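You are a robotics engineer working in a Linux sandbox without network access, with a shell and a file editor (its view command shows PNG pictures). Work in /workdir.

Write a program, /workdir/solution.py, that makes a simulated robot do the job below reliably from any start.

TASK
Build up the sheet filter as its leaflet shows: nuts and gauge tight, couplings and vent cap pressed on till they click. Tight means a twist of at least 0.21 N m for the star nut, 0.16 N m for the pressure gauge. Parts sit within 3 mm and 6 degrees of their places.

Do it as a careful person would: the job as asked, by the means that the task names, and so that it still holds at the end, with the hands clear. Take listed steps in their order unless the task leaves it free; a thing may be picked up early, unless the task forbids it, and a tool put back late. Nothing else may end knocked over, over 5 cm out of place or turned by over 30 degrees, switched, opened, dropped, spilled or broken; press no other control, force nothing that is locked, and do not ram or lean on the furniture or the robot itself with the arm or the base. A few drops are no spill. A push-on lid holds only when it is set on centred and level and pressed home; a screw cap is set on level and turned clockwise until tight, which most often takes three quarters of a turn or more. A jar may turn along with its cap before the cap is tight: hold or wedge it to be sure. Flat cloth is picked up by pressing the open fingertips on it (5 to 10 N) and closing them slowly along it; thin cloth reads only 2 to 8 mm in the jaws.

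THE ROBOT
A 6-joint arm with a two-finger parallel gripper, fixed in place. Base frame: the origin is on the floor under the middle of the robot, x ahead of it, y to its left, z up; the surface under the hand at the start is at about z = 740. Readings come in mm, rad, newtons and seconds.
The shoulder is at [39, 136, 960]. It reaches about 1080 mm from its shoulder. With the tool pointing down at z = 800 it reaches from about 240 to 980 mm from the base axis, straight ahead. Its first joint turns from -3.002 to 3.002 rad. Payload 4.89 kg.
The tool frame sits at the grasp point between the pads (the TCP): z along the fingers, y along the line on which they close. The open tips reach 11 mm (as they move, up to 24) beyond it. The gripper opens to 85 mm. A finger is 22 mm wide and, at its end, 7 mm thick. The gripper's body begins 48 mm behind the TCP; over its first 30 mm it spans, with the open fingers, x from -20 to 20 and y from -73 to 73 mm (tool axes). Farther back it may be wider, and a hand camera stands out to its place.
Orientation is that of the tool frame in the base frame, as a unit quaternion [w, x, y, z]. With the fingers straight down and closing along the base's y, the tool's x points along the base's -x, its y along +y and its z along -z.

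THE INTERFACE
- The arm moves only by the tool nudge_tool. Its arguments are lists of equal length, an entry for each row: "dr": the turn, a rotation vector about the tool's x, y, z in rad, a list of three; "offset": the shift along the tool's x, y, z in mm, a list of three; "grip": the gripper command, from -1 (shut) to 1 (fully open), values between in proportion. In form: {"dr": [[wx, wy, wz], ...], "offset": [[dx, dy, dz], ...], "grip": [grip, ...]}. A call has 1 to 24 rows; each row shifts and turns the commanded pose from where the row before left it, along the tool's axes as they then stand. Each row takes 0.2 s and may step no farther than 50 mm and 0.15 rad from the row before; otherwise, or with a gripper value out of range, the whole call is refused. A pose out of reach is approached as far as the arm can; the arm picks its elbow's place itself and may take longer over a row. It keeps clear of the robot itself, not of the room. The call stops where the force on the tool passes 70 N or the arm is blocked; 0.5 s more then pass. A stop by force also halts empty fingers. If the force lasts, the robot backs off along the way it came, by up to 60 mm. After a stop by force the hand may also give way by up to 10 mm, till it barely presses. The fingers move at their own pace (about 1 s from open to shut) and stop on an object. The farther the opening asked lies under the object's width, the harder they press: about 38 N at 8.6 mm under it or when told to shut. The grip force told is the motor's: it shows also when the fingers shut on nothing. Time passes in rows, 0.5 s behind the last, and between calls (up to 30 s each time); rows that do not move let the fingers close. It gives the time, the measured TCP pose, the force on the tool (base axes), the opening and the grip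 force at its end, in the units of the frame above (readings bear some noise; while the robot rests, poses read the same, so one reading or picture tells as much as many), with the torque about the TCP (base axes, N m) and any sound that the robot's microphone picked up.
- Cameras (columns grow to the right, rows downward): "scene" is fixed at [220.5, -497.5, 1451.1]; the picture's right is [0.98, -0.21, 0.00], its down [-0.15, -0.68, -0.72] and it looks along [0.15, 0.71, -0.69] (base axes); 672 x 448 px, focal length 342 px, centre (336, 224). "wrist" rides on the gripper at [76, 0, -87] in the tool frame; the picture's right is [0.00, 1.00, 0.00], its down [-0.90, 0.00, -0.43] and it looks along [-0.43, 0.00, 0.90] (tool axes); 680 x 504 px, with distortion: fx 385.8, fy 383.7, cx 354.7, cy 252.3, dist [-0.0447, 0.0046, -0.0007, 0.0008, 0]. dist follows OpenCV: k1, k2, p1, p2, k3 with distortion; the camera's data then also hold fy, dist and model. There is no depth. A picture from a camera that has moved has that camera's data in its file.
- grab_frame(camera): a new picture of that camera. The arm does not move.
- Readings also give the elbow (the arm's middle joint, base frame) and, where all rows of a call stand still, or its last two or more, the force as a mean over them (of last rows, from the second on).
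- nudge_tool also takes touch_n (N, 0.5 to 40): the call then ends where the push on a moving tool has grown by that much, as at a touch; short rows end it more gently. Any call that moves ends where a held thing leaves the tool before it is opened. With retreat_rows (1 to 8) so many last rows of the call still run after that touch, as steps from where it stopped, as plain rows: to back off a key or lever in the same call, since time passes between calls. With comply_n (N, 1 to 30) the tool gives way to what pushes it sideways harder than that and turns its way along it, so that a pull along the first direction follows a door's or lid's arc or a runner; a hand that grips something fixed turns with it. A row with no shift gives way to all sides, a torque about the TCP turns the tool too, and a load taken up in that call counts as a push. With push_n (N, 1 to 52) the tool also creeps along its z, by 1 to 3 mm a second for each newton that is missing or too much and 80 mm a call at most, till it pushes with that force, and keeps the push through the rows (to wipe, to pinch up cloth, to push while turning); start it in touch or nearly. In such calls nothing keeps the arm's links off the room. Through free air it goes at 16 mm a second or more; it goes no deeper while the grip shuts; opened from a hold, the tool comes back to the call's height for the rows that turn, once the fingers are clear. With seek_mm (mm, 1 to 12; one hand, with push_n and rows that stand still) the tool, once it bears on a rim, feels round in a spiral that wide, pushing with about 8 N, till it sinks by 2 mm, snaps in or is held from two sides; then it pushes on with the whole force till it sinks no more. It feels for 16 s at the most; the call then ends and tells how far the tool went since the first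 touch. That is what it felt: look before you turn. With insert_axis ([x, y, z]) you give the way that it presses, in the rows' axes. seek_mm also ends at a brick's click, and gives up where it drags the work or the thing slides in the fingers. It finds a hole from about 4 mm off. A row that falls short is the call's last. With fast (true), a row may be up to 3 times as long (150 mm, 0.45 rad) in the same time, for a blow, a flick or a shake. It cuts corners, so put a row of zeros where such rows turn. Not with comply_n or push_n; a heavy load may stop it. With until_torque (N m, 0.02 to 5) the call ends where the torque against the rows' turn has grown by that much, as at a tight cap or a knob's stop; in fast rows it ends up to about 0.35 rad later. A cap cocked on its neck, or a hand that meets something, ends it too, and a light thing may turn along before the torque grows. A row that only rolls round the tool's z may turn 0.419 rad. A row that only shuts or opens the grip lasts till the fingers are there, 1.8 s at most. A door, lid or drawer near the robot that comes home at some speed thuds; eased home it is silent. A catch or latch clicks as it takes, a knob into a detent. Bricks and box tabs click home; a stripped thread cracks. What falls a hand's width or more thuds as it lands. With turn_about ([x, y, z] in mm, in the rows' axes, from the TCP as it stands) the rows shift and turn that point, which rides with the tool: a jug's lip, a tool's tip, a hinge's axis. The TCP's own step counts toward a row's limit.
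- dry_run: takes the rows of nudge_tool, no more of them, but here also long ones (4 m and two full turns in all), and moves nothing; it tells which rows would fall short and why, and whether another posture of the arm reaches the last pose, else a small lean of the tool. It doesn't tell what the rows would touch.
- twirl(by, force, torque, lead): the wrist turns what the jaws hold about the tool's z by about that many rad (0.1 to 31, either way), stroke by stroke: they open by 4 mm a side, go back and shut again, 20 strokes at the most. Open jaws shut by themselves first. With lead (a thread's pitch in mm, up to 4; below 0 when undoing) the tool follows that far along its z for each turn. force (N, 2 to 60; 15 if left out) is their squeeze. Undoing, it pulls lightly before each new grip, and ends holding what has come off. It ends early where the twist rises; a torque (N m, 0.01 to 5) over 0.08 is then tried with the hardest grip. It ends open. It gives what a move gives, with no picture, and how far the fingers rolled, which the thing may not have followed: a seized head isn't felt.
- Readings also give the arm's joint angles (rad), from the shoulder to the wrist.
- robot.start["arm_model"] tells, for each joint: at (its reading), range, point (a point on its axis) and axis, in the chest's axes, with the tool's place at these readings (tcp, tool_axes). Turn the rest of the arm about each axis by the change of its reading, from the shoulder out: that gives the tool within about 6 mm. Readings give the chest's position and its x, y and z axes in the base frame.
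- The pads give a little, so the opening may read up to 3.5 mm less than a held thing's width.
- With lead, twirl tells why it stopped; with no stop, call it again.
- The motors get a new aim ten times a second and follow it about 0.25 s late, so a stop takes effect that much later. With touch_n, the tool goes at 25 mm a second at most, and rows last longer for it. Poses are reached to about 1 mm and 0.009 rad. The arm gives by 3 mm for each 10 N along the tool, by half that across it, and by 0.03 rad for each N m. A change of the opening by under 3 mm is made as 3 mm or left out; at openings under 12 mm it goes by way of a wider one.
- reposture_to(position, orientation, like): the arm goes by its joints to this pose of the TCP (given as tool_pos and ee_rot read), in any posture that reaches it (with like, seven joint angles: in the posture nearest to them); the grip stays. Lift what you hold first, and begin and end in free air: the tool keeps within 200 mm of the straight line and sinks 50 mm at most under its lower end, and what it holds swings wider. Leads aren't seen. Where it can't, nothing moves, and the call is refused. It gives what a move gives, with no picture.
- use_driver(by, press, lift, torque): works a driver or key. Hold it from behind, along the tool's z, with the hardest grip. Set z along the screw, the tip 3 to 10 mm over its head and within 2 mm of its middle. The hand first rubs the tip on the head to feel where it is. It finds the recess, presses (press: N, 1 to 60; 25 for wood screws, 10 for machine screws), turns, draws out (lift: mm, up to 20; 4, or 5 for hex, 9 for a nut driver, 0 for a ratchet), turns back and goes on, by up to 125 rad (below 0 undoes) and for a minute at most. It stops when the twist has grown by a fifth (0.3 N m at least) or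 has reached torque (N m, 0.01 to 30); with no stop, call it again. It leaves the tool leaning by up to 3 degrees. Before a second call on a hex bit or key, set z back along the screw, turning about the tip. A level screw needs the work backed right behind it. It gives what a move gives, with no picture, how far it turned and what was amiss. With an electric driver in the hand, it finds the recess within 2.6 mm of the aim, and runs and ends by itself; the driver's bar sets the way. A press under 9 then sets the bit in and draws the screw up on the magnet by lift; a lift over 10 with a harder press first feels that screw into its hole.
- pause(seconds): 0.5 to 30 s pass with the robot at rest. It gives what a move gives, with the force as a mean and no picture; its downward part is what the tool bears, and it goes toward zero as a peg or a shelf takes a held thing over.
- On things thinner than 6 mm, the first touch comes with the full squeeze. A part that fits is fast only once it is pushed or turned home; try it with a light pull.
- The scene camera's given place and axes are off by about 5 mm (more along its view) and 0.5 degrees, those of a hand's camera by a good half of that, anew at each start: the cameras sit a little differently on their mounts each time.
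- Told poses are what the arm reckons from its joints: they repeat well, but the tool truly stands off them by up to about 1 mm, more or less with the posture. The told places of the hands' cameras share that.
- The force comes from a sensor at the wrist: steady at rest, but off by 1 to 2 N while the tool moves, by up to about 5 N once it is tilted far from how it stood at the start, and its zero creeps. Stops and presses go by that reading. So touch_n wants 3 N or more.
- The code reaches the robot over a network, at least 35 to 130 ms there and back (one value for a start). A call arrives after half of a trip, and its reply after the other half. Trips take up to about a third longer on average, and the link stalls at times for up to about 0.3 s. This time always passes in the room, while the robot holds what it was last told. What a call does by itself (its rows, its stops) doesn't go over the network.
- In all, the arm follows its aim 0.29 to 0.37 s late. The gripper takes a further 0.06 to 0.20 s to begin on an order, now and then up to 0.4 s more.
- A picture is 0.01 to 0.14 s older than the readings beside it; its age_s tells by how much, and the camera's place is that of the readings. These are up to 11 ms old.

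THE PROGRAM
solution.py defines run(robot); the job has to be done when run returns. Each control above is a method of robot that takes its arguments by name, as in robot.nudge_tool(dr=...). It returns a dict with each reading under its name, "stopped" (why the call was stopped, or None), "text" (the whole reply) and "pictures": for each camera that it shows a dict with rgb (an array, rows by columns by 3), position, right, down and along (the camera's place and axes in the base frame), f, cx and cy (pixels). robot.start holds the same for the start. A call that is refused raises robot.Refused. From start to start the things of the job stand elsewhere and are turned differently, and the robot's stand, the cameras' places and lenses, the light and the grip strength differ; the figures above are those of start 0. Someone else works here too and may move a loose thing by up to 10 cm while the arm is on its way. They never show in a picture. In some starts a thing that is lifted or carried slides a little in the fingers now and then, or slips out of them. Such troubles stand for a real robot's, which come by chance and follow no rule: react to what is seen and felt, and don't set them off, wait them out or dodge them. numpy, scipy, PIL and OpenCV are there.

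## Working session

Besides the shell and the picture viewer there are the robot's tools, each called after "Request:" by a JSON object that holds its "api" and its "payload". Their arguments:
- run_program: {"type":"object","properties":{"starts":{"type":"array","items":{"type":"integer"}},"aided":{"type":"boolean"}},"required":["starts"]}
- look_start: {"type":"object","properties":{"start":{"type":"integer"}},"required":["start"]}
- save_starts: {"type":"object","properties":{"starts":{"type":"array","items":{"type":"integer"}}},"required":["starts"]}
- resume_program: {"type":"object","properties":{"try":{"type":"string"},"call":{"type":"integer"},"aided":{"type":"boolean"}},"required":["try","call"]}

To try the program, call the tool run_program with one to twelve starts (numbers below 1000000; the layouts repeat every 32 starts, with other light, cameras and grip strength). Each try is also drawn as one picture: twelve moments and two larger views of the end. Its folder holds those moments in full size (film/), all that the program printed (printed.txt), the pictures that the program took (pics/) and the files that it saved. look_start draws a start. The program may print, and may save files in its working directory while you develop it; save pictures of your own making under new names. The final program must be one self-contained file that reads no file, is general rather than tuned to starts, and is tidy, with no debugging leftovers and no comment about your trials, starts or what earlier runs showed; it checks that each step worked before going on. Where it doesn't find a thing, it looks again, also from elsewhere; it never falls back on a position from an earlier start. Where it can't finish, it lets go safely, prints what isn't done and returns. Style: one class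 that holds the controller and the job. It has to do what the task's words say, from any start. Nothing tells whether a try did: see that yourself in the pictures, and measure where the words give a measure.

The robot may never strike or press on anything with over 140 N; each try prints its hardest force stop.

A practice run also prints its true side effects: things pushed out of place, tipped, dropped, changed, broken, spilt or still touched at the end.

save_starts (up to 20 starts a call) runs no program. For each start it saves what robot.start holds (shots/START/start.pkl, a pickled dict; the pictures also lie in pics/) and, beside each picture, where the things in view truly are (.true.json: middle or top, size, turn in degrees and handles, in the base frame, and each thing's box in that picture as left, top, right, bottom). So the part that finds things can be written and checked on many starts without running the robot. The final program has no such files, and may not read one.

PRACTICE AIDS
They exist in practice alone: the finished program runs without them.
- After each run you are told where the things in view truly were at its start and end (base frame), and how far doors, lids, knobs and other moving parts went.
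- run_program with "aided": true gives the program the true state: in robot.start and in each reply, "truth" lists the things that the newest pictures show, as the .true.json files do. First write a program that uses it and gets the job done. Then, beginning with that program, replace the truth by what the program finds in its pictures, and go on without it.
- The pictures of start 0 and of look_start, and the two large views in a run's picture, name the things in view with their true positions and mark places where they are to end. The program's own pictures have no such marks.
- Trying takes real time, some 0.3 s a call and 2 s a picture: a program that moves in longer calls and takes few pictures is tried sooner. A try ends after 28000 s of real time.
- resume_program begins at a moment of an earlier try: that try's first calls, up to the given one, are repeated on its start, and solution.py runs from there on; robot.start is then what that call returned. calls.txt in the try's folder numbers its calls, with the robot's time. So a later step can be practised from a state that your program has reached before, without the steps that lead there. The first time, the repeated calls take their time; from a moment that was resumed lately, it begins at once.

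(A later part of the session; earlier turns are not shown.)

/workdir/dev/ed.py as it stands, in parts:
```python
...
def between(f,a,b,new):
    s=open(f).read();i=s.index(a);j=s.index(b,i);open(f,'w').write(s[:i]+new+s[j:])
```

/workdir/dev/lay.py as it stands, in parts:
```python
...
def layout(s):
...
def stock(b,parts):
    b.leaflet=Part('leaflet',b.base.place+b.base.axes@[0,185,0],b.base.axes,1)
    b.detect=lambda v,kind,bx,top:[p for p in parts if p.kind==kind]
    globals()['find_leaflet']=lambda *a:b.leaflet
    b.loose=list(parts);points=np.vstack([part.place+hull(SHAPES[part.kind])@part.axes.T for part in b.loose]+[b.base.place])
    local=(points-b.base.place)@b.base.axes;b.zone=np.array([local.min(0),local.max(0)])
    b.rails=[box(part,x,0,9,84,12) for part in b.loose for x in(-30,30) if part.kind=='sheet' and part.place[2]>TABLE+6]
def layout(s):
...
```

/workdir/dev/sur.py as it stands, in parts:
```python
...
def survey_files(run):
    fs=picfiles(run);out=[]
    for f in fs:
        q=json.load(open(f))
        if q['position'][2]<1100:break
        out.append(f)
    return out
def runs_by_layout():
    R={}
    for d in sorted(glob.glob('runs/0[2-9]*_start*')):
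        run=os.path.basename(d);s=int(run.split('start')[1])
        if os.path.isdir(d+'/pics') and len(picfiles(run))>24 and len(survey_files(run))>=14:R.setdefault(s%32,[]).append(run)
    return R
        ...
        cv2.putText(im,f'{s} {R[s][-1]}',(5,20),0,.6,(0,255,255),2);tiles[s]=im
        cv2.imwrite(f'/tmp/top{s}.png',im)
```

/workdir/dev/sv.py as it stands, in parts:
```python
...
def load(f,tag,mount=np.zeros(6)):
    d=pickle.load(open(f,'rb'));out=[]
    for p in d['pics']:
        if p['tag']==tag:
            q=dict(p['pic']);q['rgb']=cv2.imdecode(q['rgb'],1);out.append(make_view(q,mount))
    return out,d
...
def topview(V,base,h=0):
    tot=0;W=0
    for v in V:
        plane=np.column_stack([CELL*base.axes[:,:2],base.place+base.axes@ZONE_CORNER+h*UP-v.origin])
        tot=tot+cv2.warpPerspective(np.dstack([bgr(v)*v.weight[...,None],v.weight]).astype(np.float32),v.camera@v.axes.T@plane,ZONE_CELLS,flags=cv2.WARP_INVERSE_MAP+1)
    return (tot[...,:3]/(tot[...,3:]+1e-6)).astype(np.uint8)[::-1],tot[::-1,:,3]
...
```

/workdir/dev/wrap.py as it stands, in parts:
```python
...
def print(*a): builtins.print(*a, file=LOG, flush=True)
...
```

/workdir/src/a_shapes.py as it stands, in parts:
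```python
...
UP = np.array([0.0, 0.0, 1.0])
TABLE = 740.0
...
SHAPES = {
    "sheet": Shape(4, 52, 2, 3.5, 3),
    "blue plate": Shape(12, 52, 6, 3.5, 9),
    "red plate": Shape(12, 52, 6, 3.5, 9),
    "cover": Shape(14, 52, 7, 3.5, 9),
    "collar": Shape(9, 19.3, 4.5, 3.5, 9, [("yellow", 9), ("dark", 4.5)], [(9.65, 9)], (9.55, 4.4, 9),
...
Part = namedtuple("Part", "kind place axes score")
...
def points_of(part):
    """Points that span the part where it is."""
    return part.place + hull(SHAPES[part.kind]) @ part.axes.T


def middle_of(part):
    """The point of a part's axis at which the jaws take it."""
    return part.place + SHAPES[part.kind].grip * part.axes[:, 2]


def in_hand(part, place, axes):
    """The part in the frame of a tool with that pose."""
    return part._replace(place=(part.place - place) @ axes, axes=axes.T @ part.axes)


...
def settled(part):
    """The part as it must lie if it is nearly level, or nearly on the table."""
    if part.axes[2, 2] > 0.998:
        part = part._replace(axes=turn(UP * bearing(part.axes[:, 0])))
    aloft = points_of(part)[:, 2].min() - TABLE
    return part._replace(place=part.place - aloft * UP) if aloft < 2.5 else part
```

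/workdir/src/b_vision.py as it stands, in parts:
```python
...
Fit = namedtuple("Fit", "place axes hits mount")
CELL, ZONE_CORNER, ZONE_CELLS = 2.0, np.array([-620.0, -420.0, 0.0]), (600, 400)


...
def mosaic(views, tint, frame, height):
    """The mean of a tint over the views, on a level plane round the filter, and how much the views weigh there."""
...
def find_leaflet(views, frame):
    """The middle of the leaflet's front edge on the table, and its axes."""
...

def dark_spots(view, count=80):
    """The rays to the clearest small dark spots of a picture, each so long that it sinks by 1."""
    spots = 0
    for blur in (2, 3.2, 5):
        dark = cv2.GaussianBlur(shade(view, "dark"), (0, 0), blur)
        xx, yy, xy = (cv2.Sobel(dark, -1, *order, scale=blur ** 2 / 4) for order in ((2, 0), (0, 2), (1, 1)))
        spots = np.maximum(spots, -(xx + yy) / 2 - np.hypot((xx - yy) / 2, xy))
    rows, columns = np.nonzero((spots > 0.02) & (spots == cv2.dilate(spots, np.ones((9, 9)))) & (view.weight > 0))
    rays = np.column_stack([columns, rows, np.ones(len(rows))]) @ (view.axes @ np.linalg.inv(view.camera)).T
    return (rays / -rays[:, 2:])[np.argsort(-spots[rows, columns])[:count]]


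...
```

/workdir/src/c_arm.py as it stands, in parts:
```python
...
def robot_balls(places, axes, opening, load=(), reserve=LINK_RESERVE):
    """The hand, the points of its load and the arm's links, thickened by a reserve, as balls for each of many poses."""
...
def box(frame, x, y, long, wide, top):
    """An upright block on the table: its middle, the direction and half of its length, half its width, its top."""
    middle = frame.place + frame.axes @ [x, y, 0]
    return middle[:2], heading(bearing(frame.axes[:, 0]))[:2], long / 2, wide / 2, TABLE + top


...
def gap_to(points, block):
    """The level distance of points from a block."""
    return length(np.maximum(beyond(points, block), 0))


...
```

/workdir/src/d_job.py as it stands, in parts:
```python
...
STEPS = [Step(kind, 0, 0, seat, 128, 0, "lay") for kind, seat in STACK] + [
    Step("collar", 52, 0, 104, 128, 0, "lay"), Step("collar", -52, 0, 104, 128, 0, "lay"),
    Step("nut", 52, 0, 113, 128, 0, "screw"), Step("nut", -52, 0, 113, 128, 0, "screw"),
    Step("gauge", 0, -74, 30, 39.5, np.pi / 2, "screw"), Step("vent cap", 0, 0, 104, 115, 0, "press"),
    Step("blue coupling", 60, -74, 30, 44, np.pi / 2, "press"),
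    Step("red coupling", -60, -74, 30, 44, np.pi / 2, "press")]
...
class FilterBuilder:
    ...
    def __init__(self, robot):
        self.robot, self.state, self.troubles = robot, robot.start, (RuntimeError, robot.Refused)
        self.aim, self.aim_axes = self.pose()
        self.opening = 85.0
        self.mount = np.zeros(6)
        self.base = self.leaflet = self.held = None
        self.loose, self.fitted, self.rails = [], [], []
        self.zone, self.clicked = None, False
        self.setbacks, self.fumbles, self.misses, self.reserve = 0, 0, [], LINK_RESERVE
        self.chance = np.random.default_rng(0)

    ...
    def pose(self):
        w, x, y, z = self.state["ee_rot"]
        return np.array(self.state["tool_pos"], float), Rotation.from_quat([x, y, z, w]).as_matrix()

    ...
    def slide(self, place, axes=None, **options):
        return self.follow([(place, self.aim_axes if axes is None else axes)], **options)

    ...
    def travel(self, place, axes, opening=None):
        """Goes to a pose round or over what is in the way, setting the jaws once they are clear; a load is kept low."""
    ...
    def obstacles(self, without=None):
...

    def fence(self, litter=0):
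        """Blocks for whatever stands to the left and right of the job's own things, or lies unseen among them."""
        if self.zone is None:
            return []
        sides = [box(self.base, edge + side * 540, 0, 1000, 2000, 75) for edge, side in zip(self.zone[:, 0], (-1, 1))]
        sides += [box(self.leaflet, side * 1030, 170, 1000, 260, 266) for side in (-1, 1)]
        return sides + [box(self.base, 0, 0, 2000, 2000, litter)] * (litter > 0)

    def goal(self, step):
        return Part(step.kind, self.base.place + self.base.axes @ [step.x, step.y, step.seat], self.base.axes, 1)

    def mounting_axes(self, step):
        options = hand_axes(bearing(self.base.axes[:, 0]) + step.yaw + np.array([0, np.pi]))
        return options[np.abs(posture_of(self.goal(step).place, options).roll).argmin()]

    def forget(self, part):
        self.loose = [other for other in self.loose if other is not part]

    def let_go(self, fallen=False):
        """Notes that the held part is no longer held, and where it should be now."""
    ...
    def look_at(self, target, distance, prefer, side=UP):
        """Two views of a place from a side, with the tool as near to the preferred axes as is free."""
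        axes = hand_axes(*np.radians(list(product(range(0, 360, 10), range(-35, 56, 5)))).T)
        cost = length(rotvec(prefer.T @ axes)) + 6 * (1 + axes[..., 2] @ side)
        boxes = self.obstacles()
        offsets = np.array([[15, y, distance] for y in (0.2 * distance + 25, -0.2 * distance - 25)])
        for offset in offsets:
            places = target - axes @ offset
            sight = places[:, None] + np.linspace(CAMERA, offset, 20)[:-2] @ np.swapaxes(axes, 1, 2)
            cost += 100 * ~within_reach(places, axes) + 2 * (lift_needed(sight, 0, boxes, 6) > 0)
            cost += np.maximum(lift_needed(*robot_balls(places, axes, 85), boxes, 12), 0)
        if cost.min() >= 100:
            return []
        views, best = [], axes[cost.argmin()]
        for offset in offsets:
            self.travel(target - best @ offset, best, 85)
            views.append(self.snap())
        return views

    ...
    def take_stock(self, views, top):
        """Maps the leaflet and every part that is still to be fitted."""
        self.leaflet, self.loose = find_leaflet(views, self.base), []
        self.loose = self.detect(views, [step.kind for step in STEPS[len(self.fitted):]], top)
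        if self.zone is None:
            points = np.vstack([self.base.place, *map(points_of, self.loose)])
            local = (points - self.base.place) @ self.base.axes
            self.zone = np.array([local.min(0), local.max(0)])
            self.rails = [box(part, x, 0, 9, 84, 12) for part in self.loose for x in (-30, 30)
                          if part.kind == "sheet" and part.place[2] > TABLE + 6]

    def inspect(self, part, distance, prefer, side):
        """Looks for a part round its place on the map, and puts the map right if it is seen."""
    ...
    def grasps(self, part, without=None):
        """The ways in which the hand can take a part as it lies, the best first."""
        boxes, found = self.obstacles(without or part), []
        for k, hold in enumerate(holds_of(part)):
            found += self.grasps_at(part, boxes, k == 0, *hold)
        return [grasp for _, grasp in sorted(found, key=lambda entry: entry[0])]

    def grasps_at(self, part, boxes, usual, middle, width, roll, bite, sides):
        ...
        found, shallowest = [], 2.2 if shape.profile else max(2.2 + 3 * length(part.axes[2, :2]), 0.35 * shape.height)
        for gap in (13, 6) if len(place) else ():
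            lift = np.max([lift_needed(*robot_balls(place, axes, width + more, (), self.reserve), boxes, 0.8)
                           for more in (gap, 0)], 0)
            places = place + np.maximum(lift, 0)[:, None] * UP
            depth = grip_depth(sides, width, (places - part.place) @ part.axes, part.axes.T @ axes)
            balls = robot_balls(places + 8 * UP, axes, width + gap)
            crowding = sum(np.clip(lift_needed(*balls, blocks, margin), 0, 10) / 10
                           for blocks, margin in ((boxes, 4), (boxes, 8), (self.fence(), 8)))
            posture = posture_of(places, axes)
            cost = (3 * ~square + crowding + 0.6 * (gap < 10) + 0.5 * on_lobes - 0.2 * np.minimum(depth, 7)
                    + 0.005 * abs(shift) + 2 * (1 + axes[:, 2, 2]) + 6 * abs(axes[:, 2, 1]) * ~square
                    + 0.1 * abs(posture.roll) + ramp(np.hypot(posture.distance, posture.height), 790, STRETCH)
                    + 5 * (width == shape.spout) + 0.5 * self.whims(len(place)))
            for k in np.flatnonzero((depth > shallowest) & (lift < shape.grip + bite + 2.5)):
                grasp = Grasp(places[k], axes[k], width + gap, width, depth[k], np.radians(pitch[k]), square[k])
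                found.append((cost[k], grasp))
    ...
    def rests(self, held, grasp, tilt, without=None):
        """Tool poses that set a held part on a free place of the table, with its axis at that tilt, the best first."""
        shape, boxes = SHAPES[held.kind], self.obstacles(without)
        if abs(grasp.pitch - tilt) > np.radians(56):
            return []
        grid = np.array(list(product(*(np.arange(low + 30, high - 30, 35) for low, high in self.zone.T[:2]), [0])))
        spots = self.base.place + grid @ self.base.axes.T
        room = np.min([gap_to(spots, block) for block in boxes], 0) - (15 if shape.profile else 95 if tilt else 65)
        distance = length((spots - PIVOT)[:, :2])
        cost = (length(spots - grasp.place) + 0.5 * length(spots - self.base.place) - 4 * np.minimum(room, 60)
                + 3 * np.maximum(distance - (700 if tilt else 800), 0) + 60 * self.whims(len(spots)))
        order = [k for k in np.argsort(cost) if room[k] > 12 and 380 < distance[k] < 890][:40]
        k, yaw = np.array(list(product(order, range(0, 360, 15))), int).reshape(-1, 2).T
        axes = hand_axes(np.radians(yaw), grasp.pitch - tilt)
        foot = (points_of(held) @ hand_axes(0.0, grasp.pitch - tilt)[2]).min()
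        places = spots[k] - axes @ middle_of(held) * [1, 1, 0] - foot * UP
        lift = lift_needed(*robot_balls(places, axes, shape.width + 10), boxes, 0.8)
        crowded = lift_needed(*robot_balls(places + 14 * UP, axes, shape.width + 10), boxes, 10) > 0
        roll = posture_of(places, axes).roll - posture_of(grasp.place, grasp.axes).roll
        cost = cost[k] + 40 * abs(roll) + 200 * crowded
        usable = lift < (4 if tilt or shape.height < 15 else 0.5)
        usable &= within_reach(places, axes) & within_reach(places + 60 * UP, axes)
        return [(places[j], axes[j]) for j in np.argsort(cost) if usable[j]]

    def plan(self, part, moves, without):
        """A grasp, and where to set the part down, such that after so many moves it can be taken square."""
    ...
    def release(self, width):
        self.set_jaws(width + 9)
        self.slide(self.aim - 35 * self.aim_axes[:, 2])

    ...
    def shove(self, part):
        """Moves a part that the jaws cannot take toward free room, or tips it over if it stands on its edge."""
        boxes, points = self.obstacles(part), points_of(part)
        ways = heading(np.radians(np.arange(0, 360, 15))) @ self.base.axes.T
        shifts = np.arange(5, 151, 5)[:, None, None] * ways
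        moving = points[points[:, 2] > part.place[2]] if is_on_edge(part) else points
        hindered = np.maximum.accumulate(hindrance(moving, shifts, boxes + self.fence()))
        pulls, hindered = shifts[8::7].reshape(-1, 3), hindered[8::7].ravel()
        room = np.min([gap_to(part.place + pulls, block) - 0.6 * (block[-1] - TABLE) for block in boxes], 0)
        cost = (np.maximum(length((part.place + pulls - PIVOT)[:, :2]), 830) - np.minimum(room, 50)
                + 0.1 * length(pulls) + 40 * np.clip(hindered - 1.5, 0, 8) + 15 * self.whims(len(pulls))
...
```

View /tmp/odds.png

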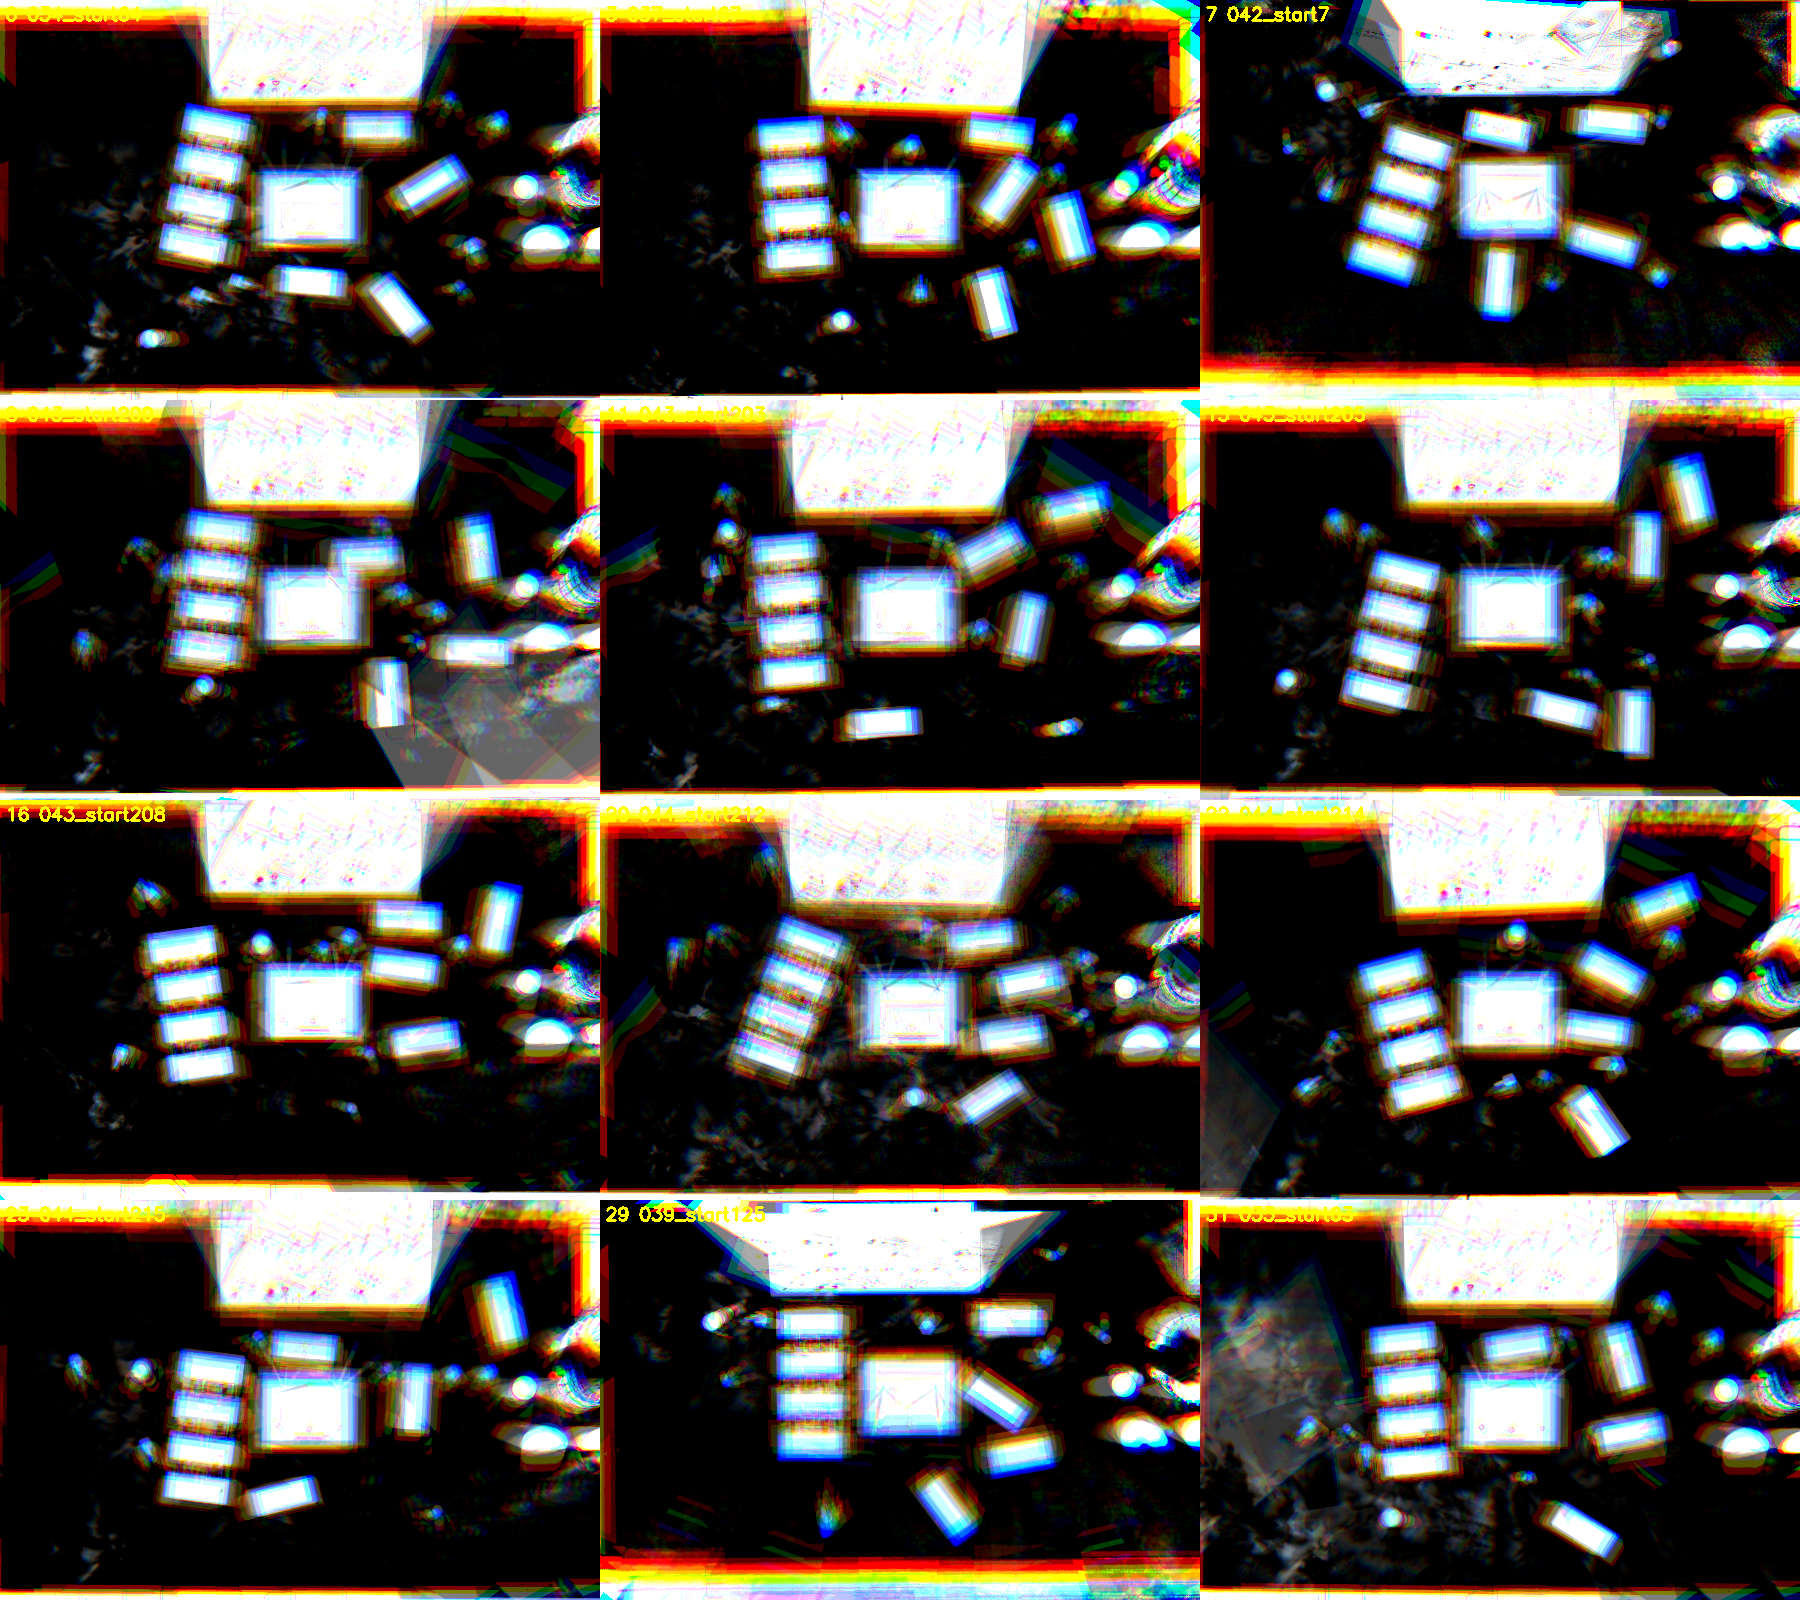

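```bash
cd /workdir; export OMP_NUM_THREADS=1 OPENBLAS_NUM_THREADS=1; cat > dev/t.py <<'E'
from dev.ed import *
sub(V,'''def dark_spots(view, count=80):''','''def find_strangers(views, frame, zone, boxes):
    """Blocks over the things that stand in a zone of the frame or just beside it, other than the given blocks."""
    odd, weight = mosaic(views, "odd", frame, 40)
    cells = ZONE_CORNER[:2] + CELL * np.dstack(np.meshgrid(*map(np.arange, ZONE_CELLS)))
    solid = (odd > 0.8) & (weight > 0.5) & np.all((cells > zone[0, :2] - [90, 0]) & (cells < zone[1, :2] + [90, 0]), -1)
    places = frame.place + cells[solid] @ frame.axes[:, :2].T
    solid[solid] = np.min([gap_to(places, block) for block in boxes], 0) > 18
    solid = cv2.morphologyEx(np.uint8(solid), cv2.MORPH_OPEN, np.ones((11, 11)))
    corners, sizes = np.hsplit(CELL * cv2.connectedComponentsWithStats(solid)[2][1:, :4], 2)
    return [box(frame, *(ZONE_CORNER[:2] + corner + size / 2), *(size + 12), STRANGER_HEIGHT)
            for corner, size in zip(corners, sizes)]


def dark_spots(view, count=80):''')
sub(V,'''CELL, ZONE_CORNER, ZONE_CELLS = 2.0, np.array([-620.0, -420.0, 0.0]), (600, 400)
''','''CELL, ZONE_CORNER, ZONE_CELLS, STRANGER_HEIGHT = 2.0, np.array([-620.0, -420.0, 0.0]), (600, 400), 75.0
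''')
sub(J,'self.loose, self.fitted, self.rails = [], [], []','self.loose, self.fitted, self.rails, self.strangers = [], [], [], []')
between(J,'    def fence(self, litter=0):','    def goal(self, step):','''    def fence(self, litter=0):
        """Blocks for other people's things: those seen, and any beside the job's own or lying unseen among them."""
        if self.zone is None:
            return []
        sides = [box(self.base, edge + side * 540, 0, 1000, 2000, STRANGER_HEIGHT)
                 for edge, side in zip(self.zone[:, 0], (-1, 1))]
        sides += [box(self.leaflet, side * 1030, 170, 1000, 260, 266) for side in (-1, 1)]
        return self.strangers + sides + [box(self.base, 0, 0, 2000, 2000, litter)] * (litter > 0)

''')
sub(J,'''        """Maps the leaflet and every part that is still to be fitted."""
        self.leaflet, self.loose = find_leaflet(views, self.base), []
''','''        """Maps the leaflet, every part that is still to be fitted, and what else stands near them."""
        self.leaflet, self.loose, self.strangers = find_leaflet(views, self.base), [], []
''')
sub(J,'''                          if part.kind == "sheet" and part.place[2] > TABLE + 6]
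''','''                          if part.kind == "sheet" and part.place[2] > TABLE + 6]
        self.strangers = find_strangers(views, self.base, self.zone, self.obstacles())
''')
E
python -m dev.t
cat > dev/sur2.py <<'E'
from dev.sur import *
R=runs_by_layout();lo,hi=int(sys.argv[1]),int(sys.argv[2]);out={}
for s in sorted(R)[lo:hi]:
  for run in R[s][-2:]:
    b,parts=layout(s);V=[pic(f) for f in survey_files(run)]
    b.take_stock(V,40)
    loc=[(*((np.array([*m,TABLE])-b.base.place)@b.base.axes)[:2].round(),2*l,2*w) for m,_,l,w,_ in b.strangers]
    print(s,run,len(b.loose),'zone',b.zone[:,0].round(),[tuple(int(v) for v in q) for q in loc],flush=True)
    out[s]=dict(base=tuple(b.base),leaflet=tuple(b.leaflet),loose=[tuple(p) for p in b.loose],zone=b.zone,rails=b.rails,strangers=b.strangers)
  im,w=topview(V,b.base,40);im=im.copy()
  for x,y,l,w in loc:
      P=lambda x,y:(int((x-ZONE_CORNER[0])/CELL),399-int((y-ZONE_CORNER[1])/CELL))
      cv2.rectangle(im,P(x-l/2,y-w/2),P(x+l/2,y+w/2),(0,255,0),1)
  cv2.putText(im,f'{s}',(305,20),0,.6,(0,255,255),2);cv2.imwrite(f'/tmp/top{s}.png',im)
pickle.dump(out,open(f'dev/maps{lo}.pkl','wb'))
E
(python -m dev.sur2 0 16 > /tmp/s0.txt 2>&1 &  python -m dev.sur2 16 32 > /tmp/s1.txt 2>&1; wait); cat /tmp/s0.txt /tmp/s1.txt
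```

```text
Still running in the background as job /tmp/bash_jobs.1000/134c6ef289e0 (pid 1051).
```

```bash
cd /workdir; cat /tmp/s0.txt /tmp/s1.txt; python - <<'E'
import cv2,numpy as np
T=[cv2.imread(f'/tmp/top{s}.png')[:,380:] for s in range(32)]
cv2.imwrite('/tmp/tops0.png',np.vstack([np.hstack(T[i*8:i*8+8]) for i in range(4)]))
E
```

```text
0 028_start0 16 zone [-338.  395.] [(455, -97, 74, 58), (430, 5, 52, 50)]
0 034_start64 16 zone [-339.  399.] [(459, -95, 74, 58), (432, 5, 56, 54)]
1 037_start65 16 zone [-386.  377.] [(445, -97, 58, 58), (428, 5, 56, 54)]
1 042_start65 16 zone [-386.  376.] [(444, -98, 56, 56), (428, 4, 56, 52)]
2 028_start2 16 zone [-403.  380.] [(448, -94, 56, 56), (429, 9, 54, 54)]
2 034_start66 16 zone [-398.  383.] [(-202, -167, 124, 82), (452, -96, 56, 56), (437, 8, 50, 52)]
3 029_start3 16 zone [-302.  376.] [(445, -100, 54, 56), (436, 9, 52, 50)]
3 037_start67 16 zone [-305.  374.] [(444, -94, 52, 52), (433, 13, 54, 54)]
4 030_start4 16 zone [-393.  375.] [(448, -95, 48, 50), (434, 10, 56, 56)]
4 037_start68 16 zone [-394.  375.] [(447, -94, 50, 52), (436, 14, 52, 56)]
5 028_start5 16 zone [-453.  409.] [(465, -99, 82, 58), (432, 2, 52, 52)]
5 034_start69 16 zone [-456.  401.] [(458, -99, 80, 58), (429, 2, 54, 52)]
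6 028_start6 14 zone [-399.  353.] [(308, -234, 88, 104), (-222, -133, 124, 62), (426, 7, 48, 54)]
6 034_start70 16 zone [-399.  373.] [(447, -97, 46, 50), (431, 7, 54, 54)]
7 042_start103 16 zone [-455.  329.] []
7 042_start7 16 zone [-455.  330.] []
8 034_start72 16 zone [-467.  403.] [(461, -96, 78, 60), (431, 5, 54, 54)]
8 043_start200 16 zone [-467.  408.] [(465, -95, 82, 62), (434, 8, 52, 52)]
9 042_start73 16 zone [-416.  427.] [(468, -95, 96, 58), (428, 4, 56, 52)]
9 043_start201 16 zone [-416.  428.] [(468, -95, 96, 58), (428, 5, 52, 50)]
10 037_start74 16 zone [-384.  332.] []
10 043_start202 16 zone [-386.  327.] []
11 034_start75 16 zone [-405.  417.] [(467, -91, 94, 58), (432, 9, 52, 54)]
11 043_start203 16 zone [-406.  415.] [(466, -90, 92, 56), (425, 7, 50, 50)]
12 037_start76 16 zone [-419.  432.] [(472, -91, 96, 58), (430, 10, 52, 52)]
12 043_start204 16 zone [-417.  433.] [(474, -92, 100, 60), (434, 8, 56, 52)]
13 037_start77 14 zone [-471.  416.] [(-248, -127, 100, 62), (470, -88, 84, 56), (434, 13, 52, 50)]
13 043_start205 16 zone [-468.  416.] [(470, -93, 84, 58), (435, 7, 54, 54)]
14 042_start46 16 zone [-347.  369.] [(443, -99, 46, 50), (434, 8, 52, 52), (-182, 100, 124, 52)]
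14 043_start206 16 zone [-349.  370.] [(444, -97, 44, 46), (430, 8, 56, 56)]
15 039_start79 16 zone [-361.  453.] [(469, -93, 98, 58), (428, 8, 56, 52)]
15 043_start207 16 zone [-355.  460.] [(474, -96, 96, 56), (435, 4, 54, 52)]
16 033_start48 16 zone [-399.  418.] [(469, -81, 94, 58), (429, 20, 54, 52)]
16 043_start208 16 zone [-395.  426.] [(475, -84, 94, 60), (438, 17, 56, 54)]
17 042_start81 15 zone [-390.  398.] [(-280, -161, 112, 74), (460, -97, 68, 62), (431, 6, 54, 52)]
17 044_start209 16 zone [-388.  393.] [(455, -102, 70, 60), (432, 1, 52, 50)]
18 039_start82 16 zone [-349.  424.] [(471, -95, 98, 58), (434, 7, 56, 54)]
18 044_start210 16 zone [-348.  422.] [(469, -94, 98, 60), (431, 7, 54, 54)]
19 033_start51 16 zone [-408.  394.] [(455, -93, 70, 62), (428, 8, 56, 56)]
19 044_start211 15 zone [-402.  393.] [(455, -100, 70, 60), (429, 2, 54, 52), (137, 88, 118, 64)]
20 039_start84 16 zone [-489.  363.] [(441, -101, 38, 42), (430, 8, 52, 52)]
20 044_start212 13 zone [-357.  366.] [(178, -206, 56, 48), (444, -104, 36, 36), (430, 6, 48, 52)]
21 033_start53 16 zone [-358.  390.] [(455, -95, 66, 62), (432, 7, 56, 54)]
21 044_start213 16 zone [-355.  396.] [(461, -94, 66, 64), (437, 9, 58, 54)]
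22 034_start86 16 zone [-433.  388.] [(454, -91, 64, 58), (433, 12, 54, 56)]
22 044_start214 16 zone [-427.  389.] [(453, -97, 66, 58), (429, 2, 54, 52)]
23 033_start55 16 zone [-487.  439.] [(473, -91, 98, 62), (433, 11, 54, 54)]
23 044_start215 15 zone [-484.  439.] [(-53, -213, 118, 74), (469, -98, 98, 60), (429, 4, 54, 52)]
24 033_start56 16 zone [-394.  398.] [(461, -88, 70, 60), (435, 14, 54, 52)]
24 044_start216 16 zone [-393.  397.] [(458, -88, 72, 60), (434, 15, 56, 54)]
25 039_start89 16 zone [-423.  404.] [(461, -95, 82, 58), (430, 5, 52, 54)]
25 044_start217 16 zone [-422.  403.] [(460, -95, 80, 58), (431, 4, 54, 52)]
26 028_start26 16 zone [-368.  349.] [(426, 1, 40, 50)]
26 034_start90 16 zone [-374.  345.] [(421, 3, 42, 46)]
27 033_start59 16 zone [-381.  444.] [(480, -93, 96, 54), (438, 6, 52, 52)]
28 033_start60 16 zone [-372.  451.] [(466, -92, 100, 56), (425, 8, 54, 52)]
29 037_start93 15 zone [-416.  400.] [(457, -89, 78, 66), (428, 7, 56, 54)]
29 039_start125 16 zone [-415.  399.] [(456, -87, 80, 62), (427, 10, 54, 56)]
30 029_start30 16 zone [-437.  360.] [(439, -105, 34, 34), (432, 4, 48, 52)]
30 039_start94 15 zone [-435.  367.] [(96, -232, 104, 84), (439, 4, 50, 52)]
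31 033_start63 16 zone [-430.  431.] [(472, -101, 96, 58), (433, -1, 54, 54)]
```

View /tmp/tops0.png

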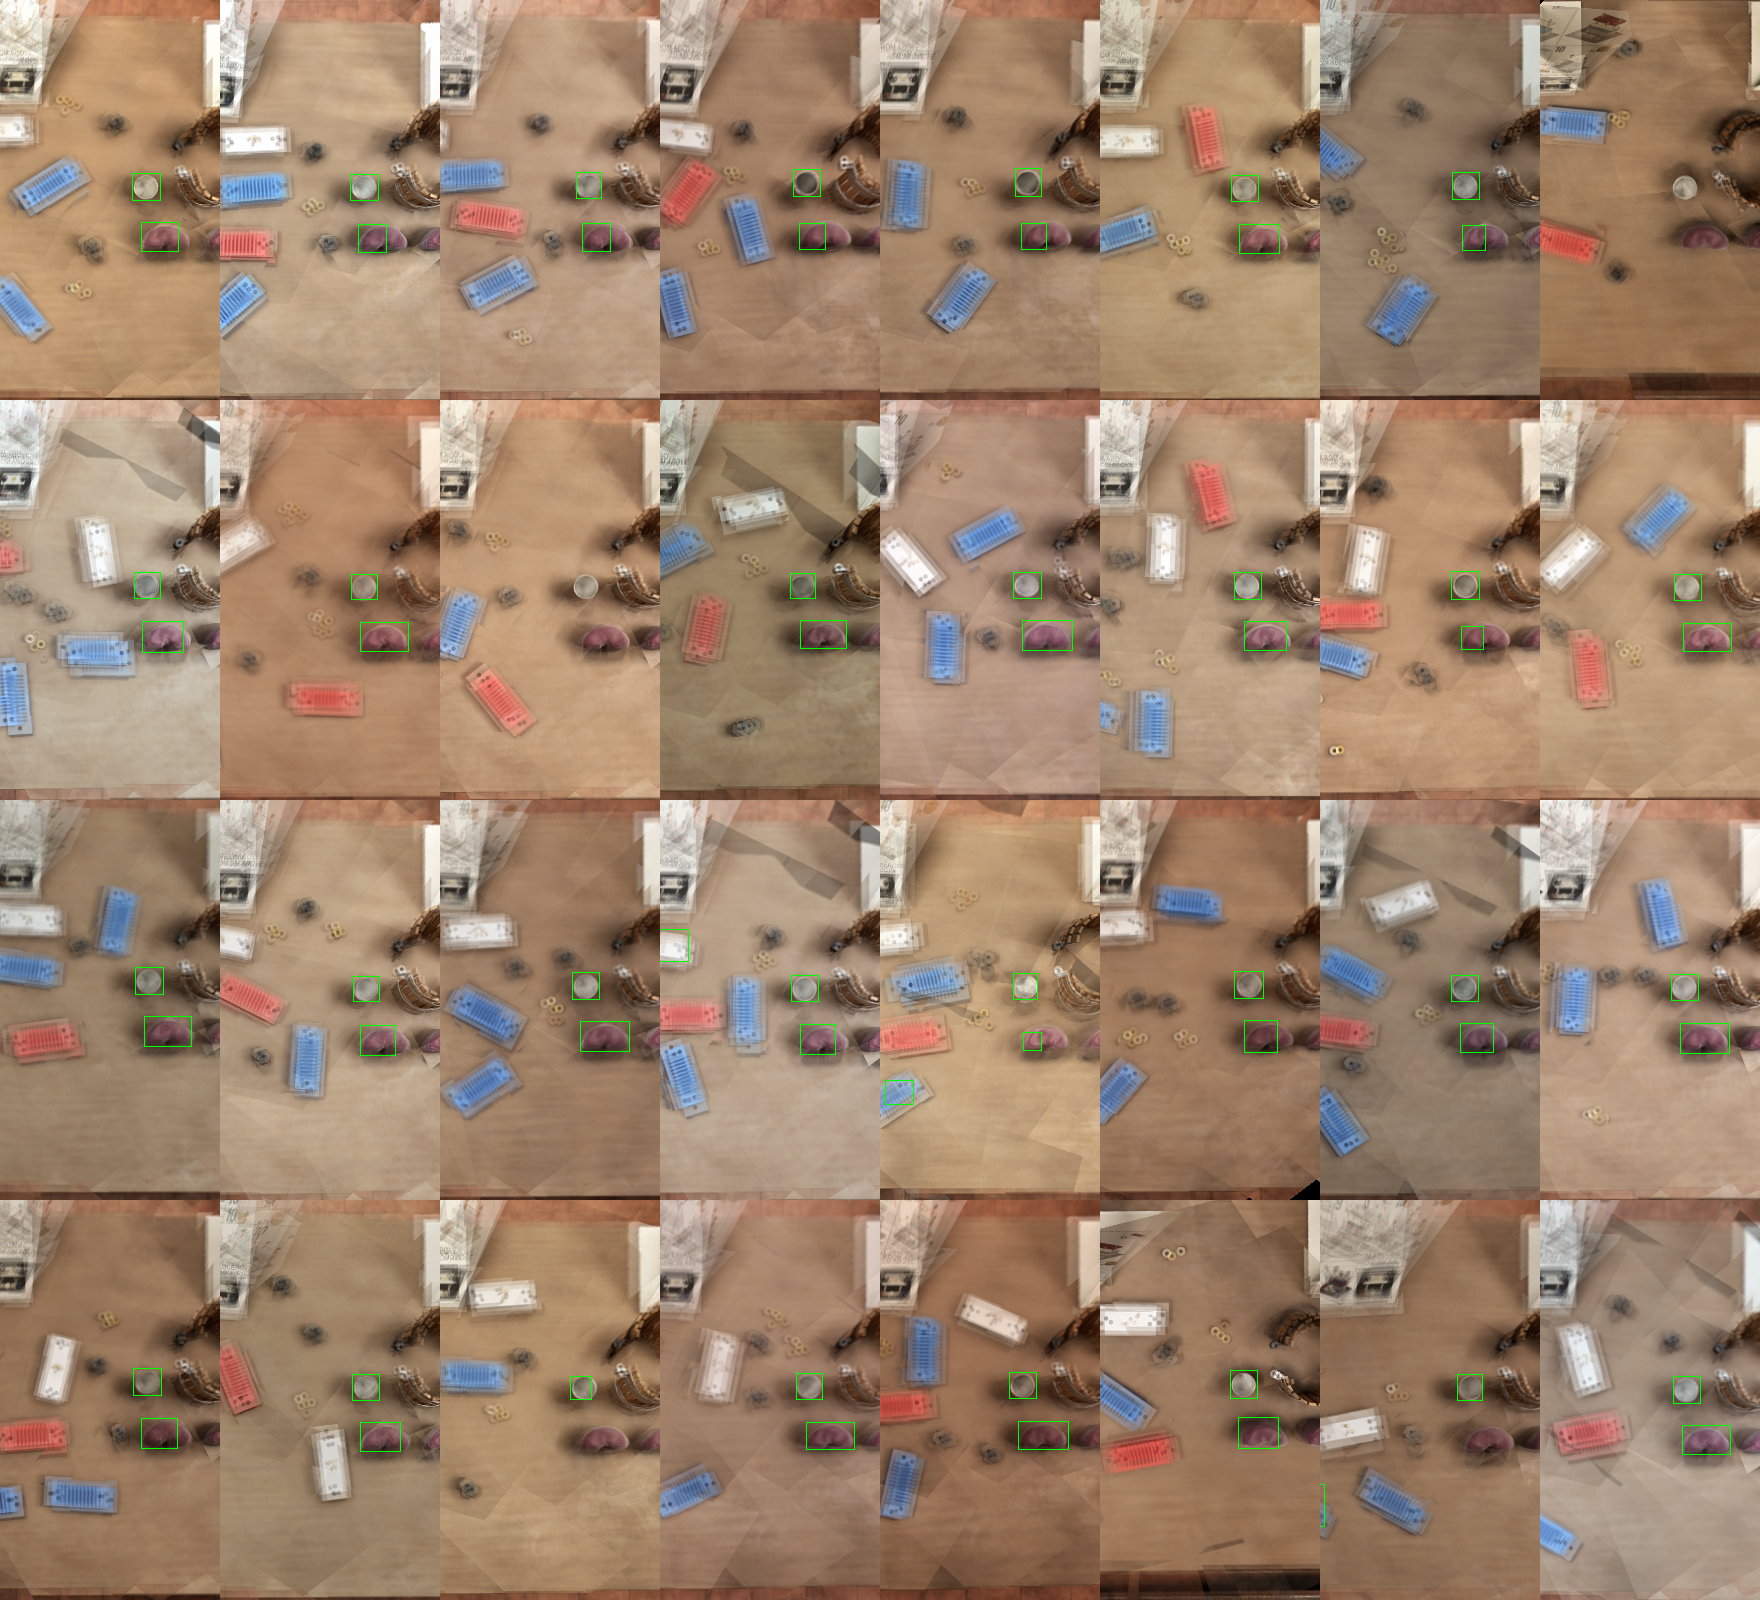

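```bash
cd /workdir; export OMP_NUM_THREADS=1 OPENBLAS_NUM_THREADS=1; cat > dev/t.py <<'E'
from dev.ed import *
sub(J,'''        boxes = self.obstacles()
        offsets =''','''        boxes = self.obstacles() + self.strangers
        offsets =''')
sub(J,'''for blocks, margin in ((boxes, 4), (boxes, 8), (self.fence(), 8)))''','''for blocks, margin in ((boxes, 4), (boxes, 8), (self.strangers, 2), (self.fence(), 8)))''')
sub(J,'''shape, boxes = SHAPES[held.kind], self.obstacles(without)''','''shape, boxes = SHAPES[held.kind], self.obstacles(without) + self.strangers''')
sub(J,'''boxes, points = self.obstacles(part), points_of(part)''','''boxes, points = self.obstacles(part) + self.strangers, points_of(part)''')
E
python -m dev.t
cat > dev/rp.py <<'E'
from dev.lay import *
M={**pickle.load(open('dev/maps0.pkl','rb')),**pickle.load(open('dev/maps16.pkl','rb'))}
def sim(s,use):
    b,parts=layout(s);m=M[s];stock(b,parts);b.leaflet=Part(*m['leaflet']);b.base=Part(*m['base'])
    if len(m['loose'])==16:b.loose=[Part(*p) for p in m['loose']];b.zone=m['zone']
    b.strangers=[q for q in m['strangers'] if ((np.array([*q[0],TABLE])-b.base.place)@b.base.axes)[0]>400] if use else []
    b.snap=lambda:None
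    true=dict(cup=[box(b.base,431,7,46,46,45)],bag=[box(b.base,472,-95,96,48,45)],basket=[box(b.base,545,0,90,80,72),box(b.base,545,110,90,70,72)])
    worst={k:(999,'') for k in true};n=[0]
    def check(tag):
        log=b.robot.log;b.robot.log=[];n[0]+=len(log)
        if not log:return
        P=np.array([p for p,_ in log]);A=np.array([a for _,a in log])
        c,r=robot_balls(P,A,b.opening,points_of(b.held) if b.held else (),0)
        for k,bx in true.items():
            d=min(np.min(np.hypot(gap_to(c,q),np.maximum(c[...,2]-q[-1],0))-r) for q in bx)
            if d<worst[k][0]:worst[k]=(round(float(d)),tag)
    notes=[]
    for step in STEPS:
        for _ in range(4):
            cands=[p for p in b.loose if p.kind==step.kind]
            if not cands:notes.append('no '+step.kind);break
            p=max(cands,key=lambda p:p.score)
            g=b.grasps(p);b.look_at(middle_of(p),120,g[0].axes if g else b.aim_axes);check('look '+step.kind)
            g,rest=next(filter(None,(b.plan(p,k,p) for k in range(3))),(None,None))
            if g is None:
                notes.append('shove '+step.kind)
                try:b.shove(p)
                except RuntimeError as e:notes.append(str(e));break
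                check('shove '+step.kind);continue
            b.travel(g.place-30*g.axes[:,2],g.axes,g.opening);b.slide(g.place,step=5);check('grasp '+step.kind)
            b.held=in_hand(p,*b.pose());b.forget(p);b.opening=g.width
            if rest is None:
                b.travel(b.goal(step).place+(step.post+30-step.seat)*UP,b.mounting_axes(step));check('carry '+step.kind);b.held=None;break
            b.travel(rest[0]+15*UP,rest[1]);b.slide(rest[0]);check('rest '+step.kind)
            b.loose.append(settled(b.let_go()));del b.loose[-2];b.release(g.width);check('up '+step.kind)
        b.fitted.append(b.goal(step))
    print(s,'new' if use else 'old',n[0],worst,notes,flush=True)
for s in map(int,sys.argv[1:]):
    for use in (0,1):
        try:sim(s,use)
        except Exception as e:print(s,use,'EXC',repr(e),flush=True)
E
(timeout 550 python -m dev.rp 23 9 11 12 15 16 18 24 > /tmp/s0.txt 2>&1 &  timeout 550 python -m dev.rp 28 31 27 8 13 5 19 25 > /tmp/s1.txt 2>&1; wait); cat /tmp/s0.txt /tmp/s1.txt
```

```text
23 old 647 {'cup': (9, 'grasp nut'), 'bag': (77, 'grasp nut'), 'basket': (78, 'look nut')} ['no blue plate', 'no blue plate', 'no vent cap', 'no blue coupling']
23 new 646 {'cup': (32, 'carry nut'), 'bag': (90, 'grasp nut'), 'basket': (90, 'grasp nut')} ['no blue plate', 'no blue plate', 'no vent cap', 'no blue coupling']
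9 old 975 {'cup': (36, 'grasp nut'), 'bag': (34, 'grasp collar'), 'basket': (97, 'look nut')} []
9 new 975 {'cup': (36, 'grasp nut'), 'bag': (34, 'grasp collar'), 'basket': (97, 'look nut')} []
11 old 1099 {'cup': (26, 'rest cover'), 'bag': (60, 'rest cover'), 'basket': (90, 'rest cover')} []
11 new 1099 {'cup': (26, 'rest cover'), 'bag': (60, 'rest cover'), 'basket': (90, 'rest cover')} []
12 old 1117 {'cup': (41, 'grasp blue plate'), 'bag': (27, 'grasp nut'), 'basket': (67, 'carry blue plate')} []
12 new 1117 {'cup': (41, 'grasp blue plate'), 'bag': (27, 'grasp nut'), 'basket': (67, 'carry blue plate')} []
15 old 1256 {'cup': (4, 'rest blue plate'), 'bag': (47, 'rest sheet'), 'basket': (54, 'rest blue plate')} []
15 new 1249 {'cup': (35, 'rest blue plate'), 'bag': (66, 'grasp collar'), 'basket': (54, 'look blue plate')} []
28 old 1059 {'cup': (23, 'carry cover'), 'bag': (43, 'carry nut'), 'basket': (71, 'shove cover')} ['shove cover']
28 new 1061 {'cup': (23, 'carry cover'), 'bag': (43, 'carry nut'), 'basket': (71, 'shove cover')} ['shove cover']
31 old 966 {'cup': (36, 'grasp nut'), 'bag': (107, 'carry red plate'), 'basket': (43, 'grasp nut')} []
31 new 966 {'cup': (36, 'grasp nut'), 'bag': (107, 'carry red plate'), 'basket': (43, 'grasp nut')} []
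27 old 1111 {'cup': (23, 'grasp collar'), 'bag': (49, 'grasp nut'), 'basket': (36, 'grasp collar')} []
27 new 1111 {'cup': (23, 'grasp collar'), 'bag': (49, 'grasp nut'), 'basket': (36, 'grasp collar')} []
8 old 1115 {'cup': (24, 'carry cover'), 'bag': (16, 'carry blue plate'), 'basket': (67, 'look cover')} []
8 new 1115 {'cup': (24, 'carry cover'), 'bag': (16, 'carry blue plate'), 'basket': (67, 'look cover')} []
13 old 1171 {'cup': (2, 'rest red plate'), 'bag': (-3, 'up red plate'), 'basket': (54, 'look red plate')} []
13 new 1170 {'cup': (19, 'rest red plate'), 'bag': (30, 'up red plate'), 'basket': (58, 'grasp red plate')} []
5 old 978 {'cup': (30, 'carry red plate'), 'bag': (79, 'grasp collar'), 'basket': (56, 'look red plate')} []
5 new 978 {'cup': (30, 'carry red plate'), 'bag': (79, 'grasp collar'), 'basket': (56, 'look red plate')} []
```

```bash
cd /workdir; export OMP_NUM_THREADS=1 OPENBLAS_NUM_THREADS=1; sed -i "s/if len(m\['loose'\])==16:/if len(m['loose'])>=15:/" dev/rp.py
(timeout 570 python -m dev.rp 23 16 18 24 > /tmp/s0.txt 2>&1 &  timeout 570 python -m dev.rp 19 25 17 21 22 > /tmp/s1.txt 2>&1; wait); cat /tmp/s0.txt /tmp/s1.txt
```

```text
23 old 997 {'cup': (0, 'rest blue plate'), 'bag': (12, 'grasp blue plate'), 'basket': (22, 'grasp blue plate')} ['no red plate']
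23 new 998 {'cup': (17, 'grasp blue plate'), 'bag': (45, 'grasp blue plate'), 'basket': (23, 'grasp blue plate')} ['no red plate']
16 old 988 {'cup': (-6, 'rest blue plate'), 'bag': (27, 'up blue plate'), 'basket': (47, 'look blue plate')} []
16 new 1004 {'cup': (37, 'rest blue plate'), 'bag': (27, 'rest blue plate'), 'basket': (47, 'look blue plate')} []
18 old 983 {'cup': (3, 'grasp nut'), 'bag': (15, 'grasp collar'), 'basket': (52, 'grasp nut')} []
18 new 984 {'cup': (25, 'carry collar'), 'bag': (18, 'grasp collar'), 'basket': (39, 'grasp nut')} []
24 old 1069 {'cup': (27, 'grasp nut'), 'bag': (26, 'grasp nut'), 'basket': (75, 'look collar')} []
24 new 1070 {'cup': (27, 'grasp nut'), 'bag': (26, 'grasp nut'), 'basket': (75, 'look collar')} []
19 old 1018 {'cup': (18, 'grasp collar'), 'bag': (50, 'grasp blue plate'), 'basket': (64, 'look collar')} ['no cover']
19 new 1018 {'cup': (18, 'grasp collar'), 'bag': (50, 'grasp blue plate'), 'basket': (64, 'look collar')} ['no cover']
25 old 994 {'cup': (55, 'grasp collar'), 'bag': (10, 'grasp cover'), 'basket': (94, 'look nut')} []
25 new 996 {'cup': (55, 'grasp collar'), 'bag': (10, 'grasp cover'), 'basket': (94, 'look nut')} []
17 old 1127 {'cup': (53, 'grasp collar'), 'bag': (44, 'grasp blue plate'), 'basket': (63, 'look collar')} []
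17 new 1127 {'cup': (53, 'grasp collar'), 'bag': (44, 'grasp blue plate'), 'basket': (63, 'look collar')} []
21 old 1307 {'cup': (24, 'rest blue plate'), 'bag': (24, 'shove blue plate'), 'basket': (86, 'shove blue plate')} ['shove blue plate']
21 new 1307 {'cup': (24, 'rest blue plate'), 'bag': (27, 'rest blue plate'), 'basket': (87, 'shove blue plate')} ['shove blue plate']
22 old 1057 {'cup': (26, 'grasp collar'), 'bag': (16, 'grasp collar'), 'basket': (74, 'look collar')} []
22 new 1058 {'cup': (26, 'grasp collar'), 'bag': (16, 'grasp collar'), 'basket': (74, 'look collar')} []
```

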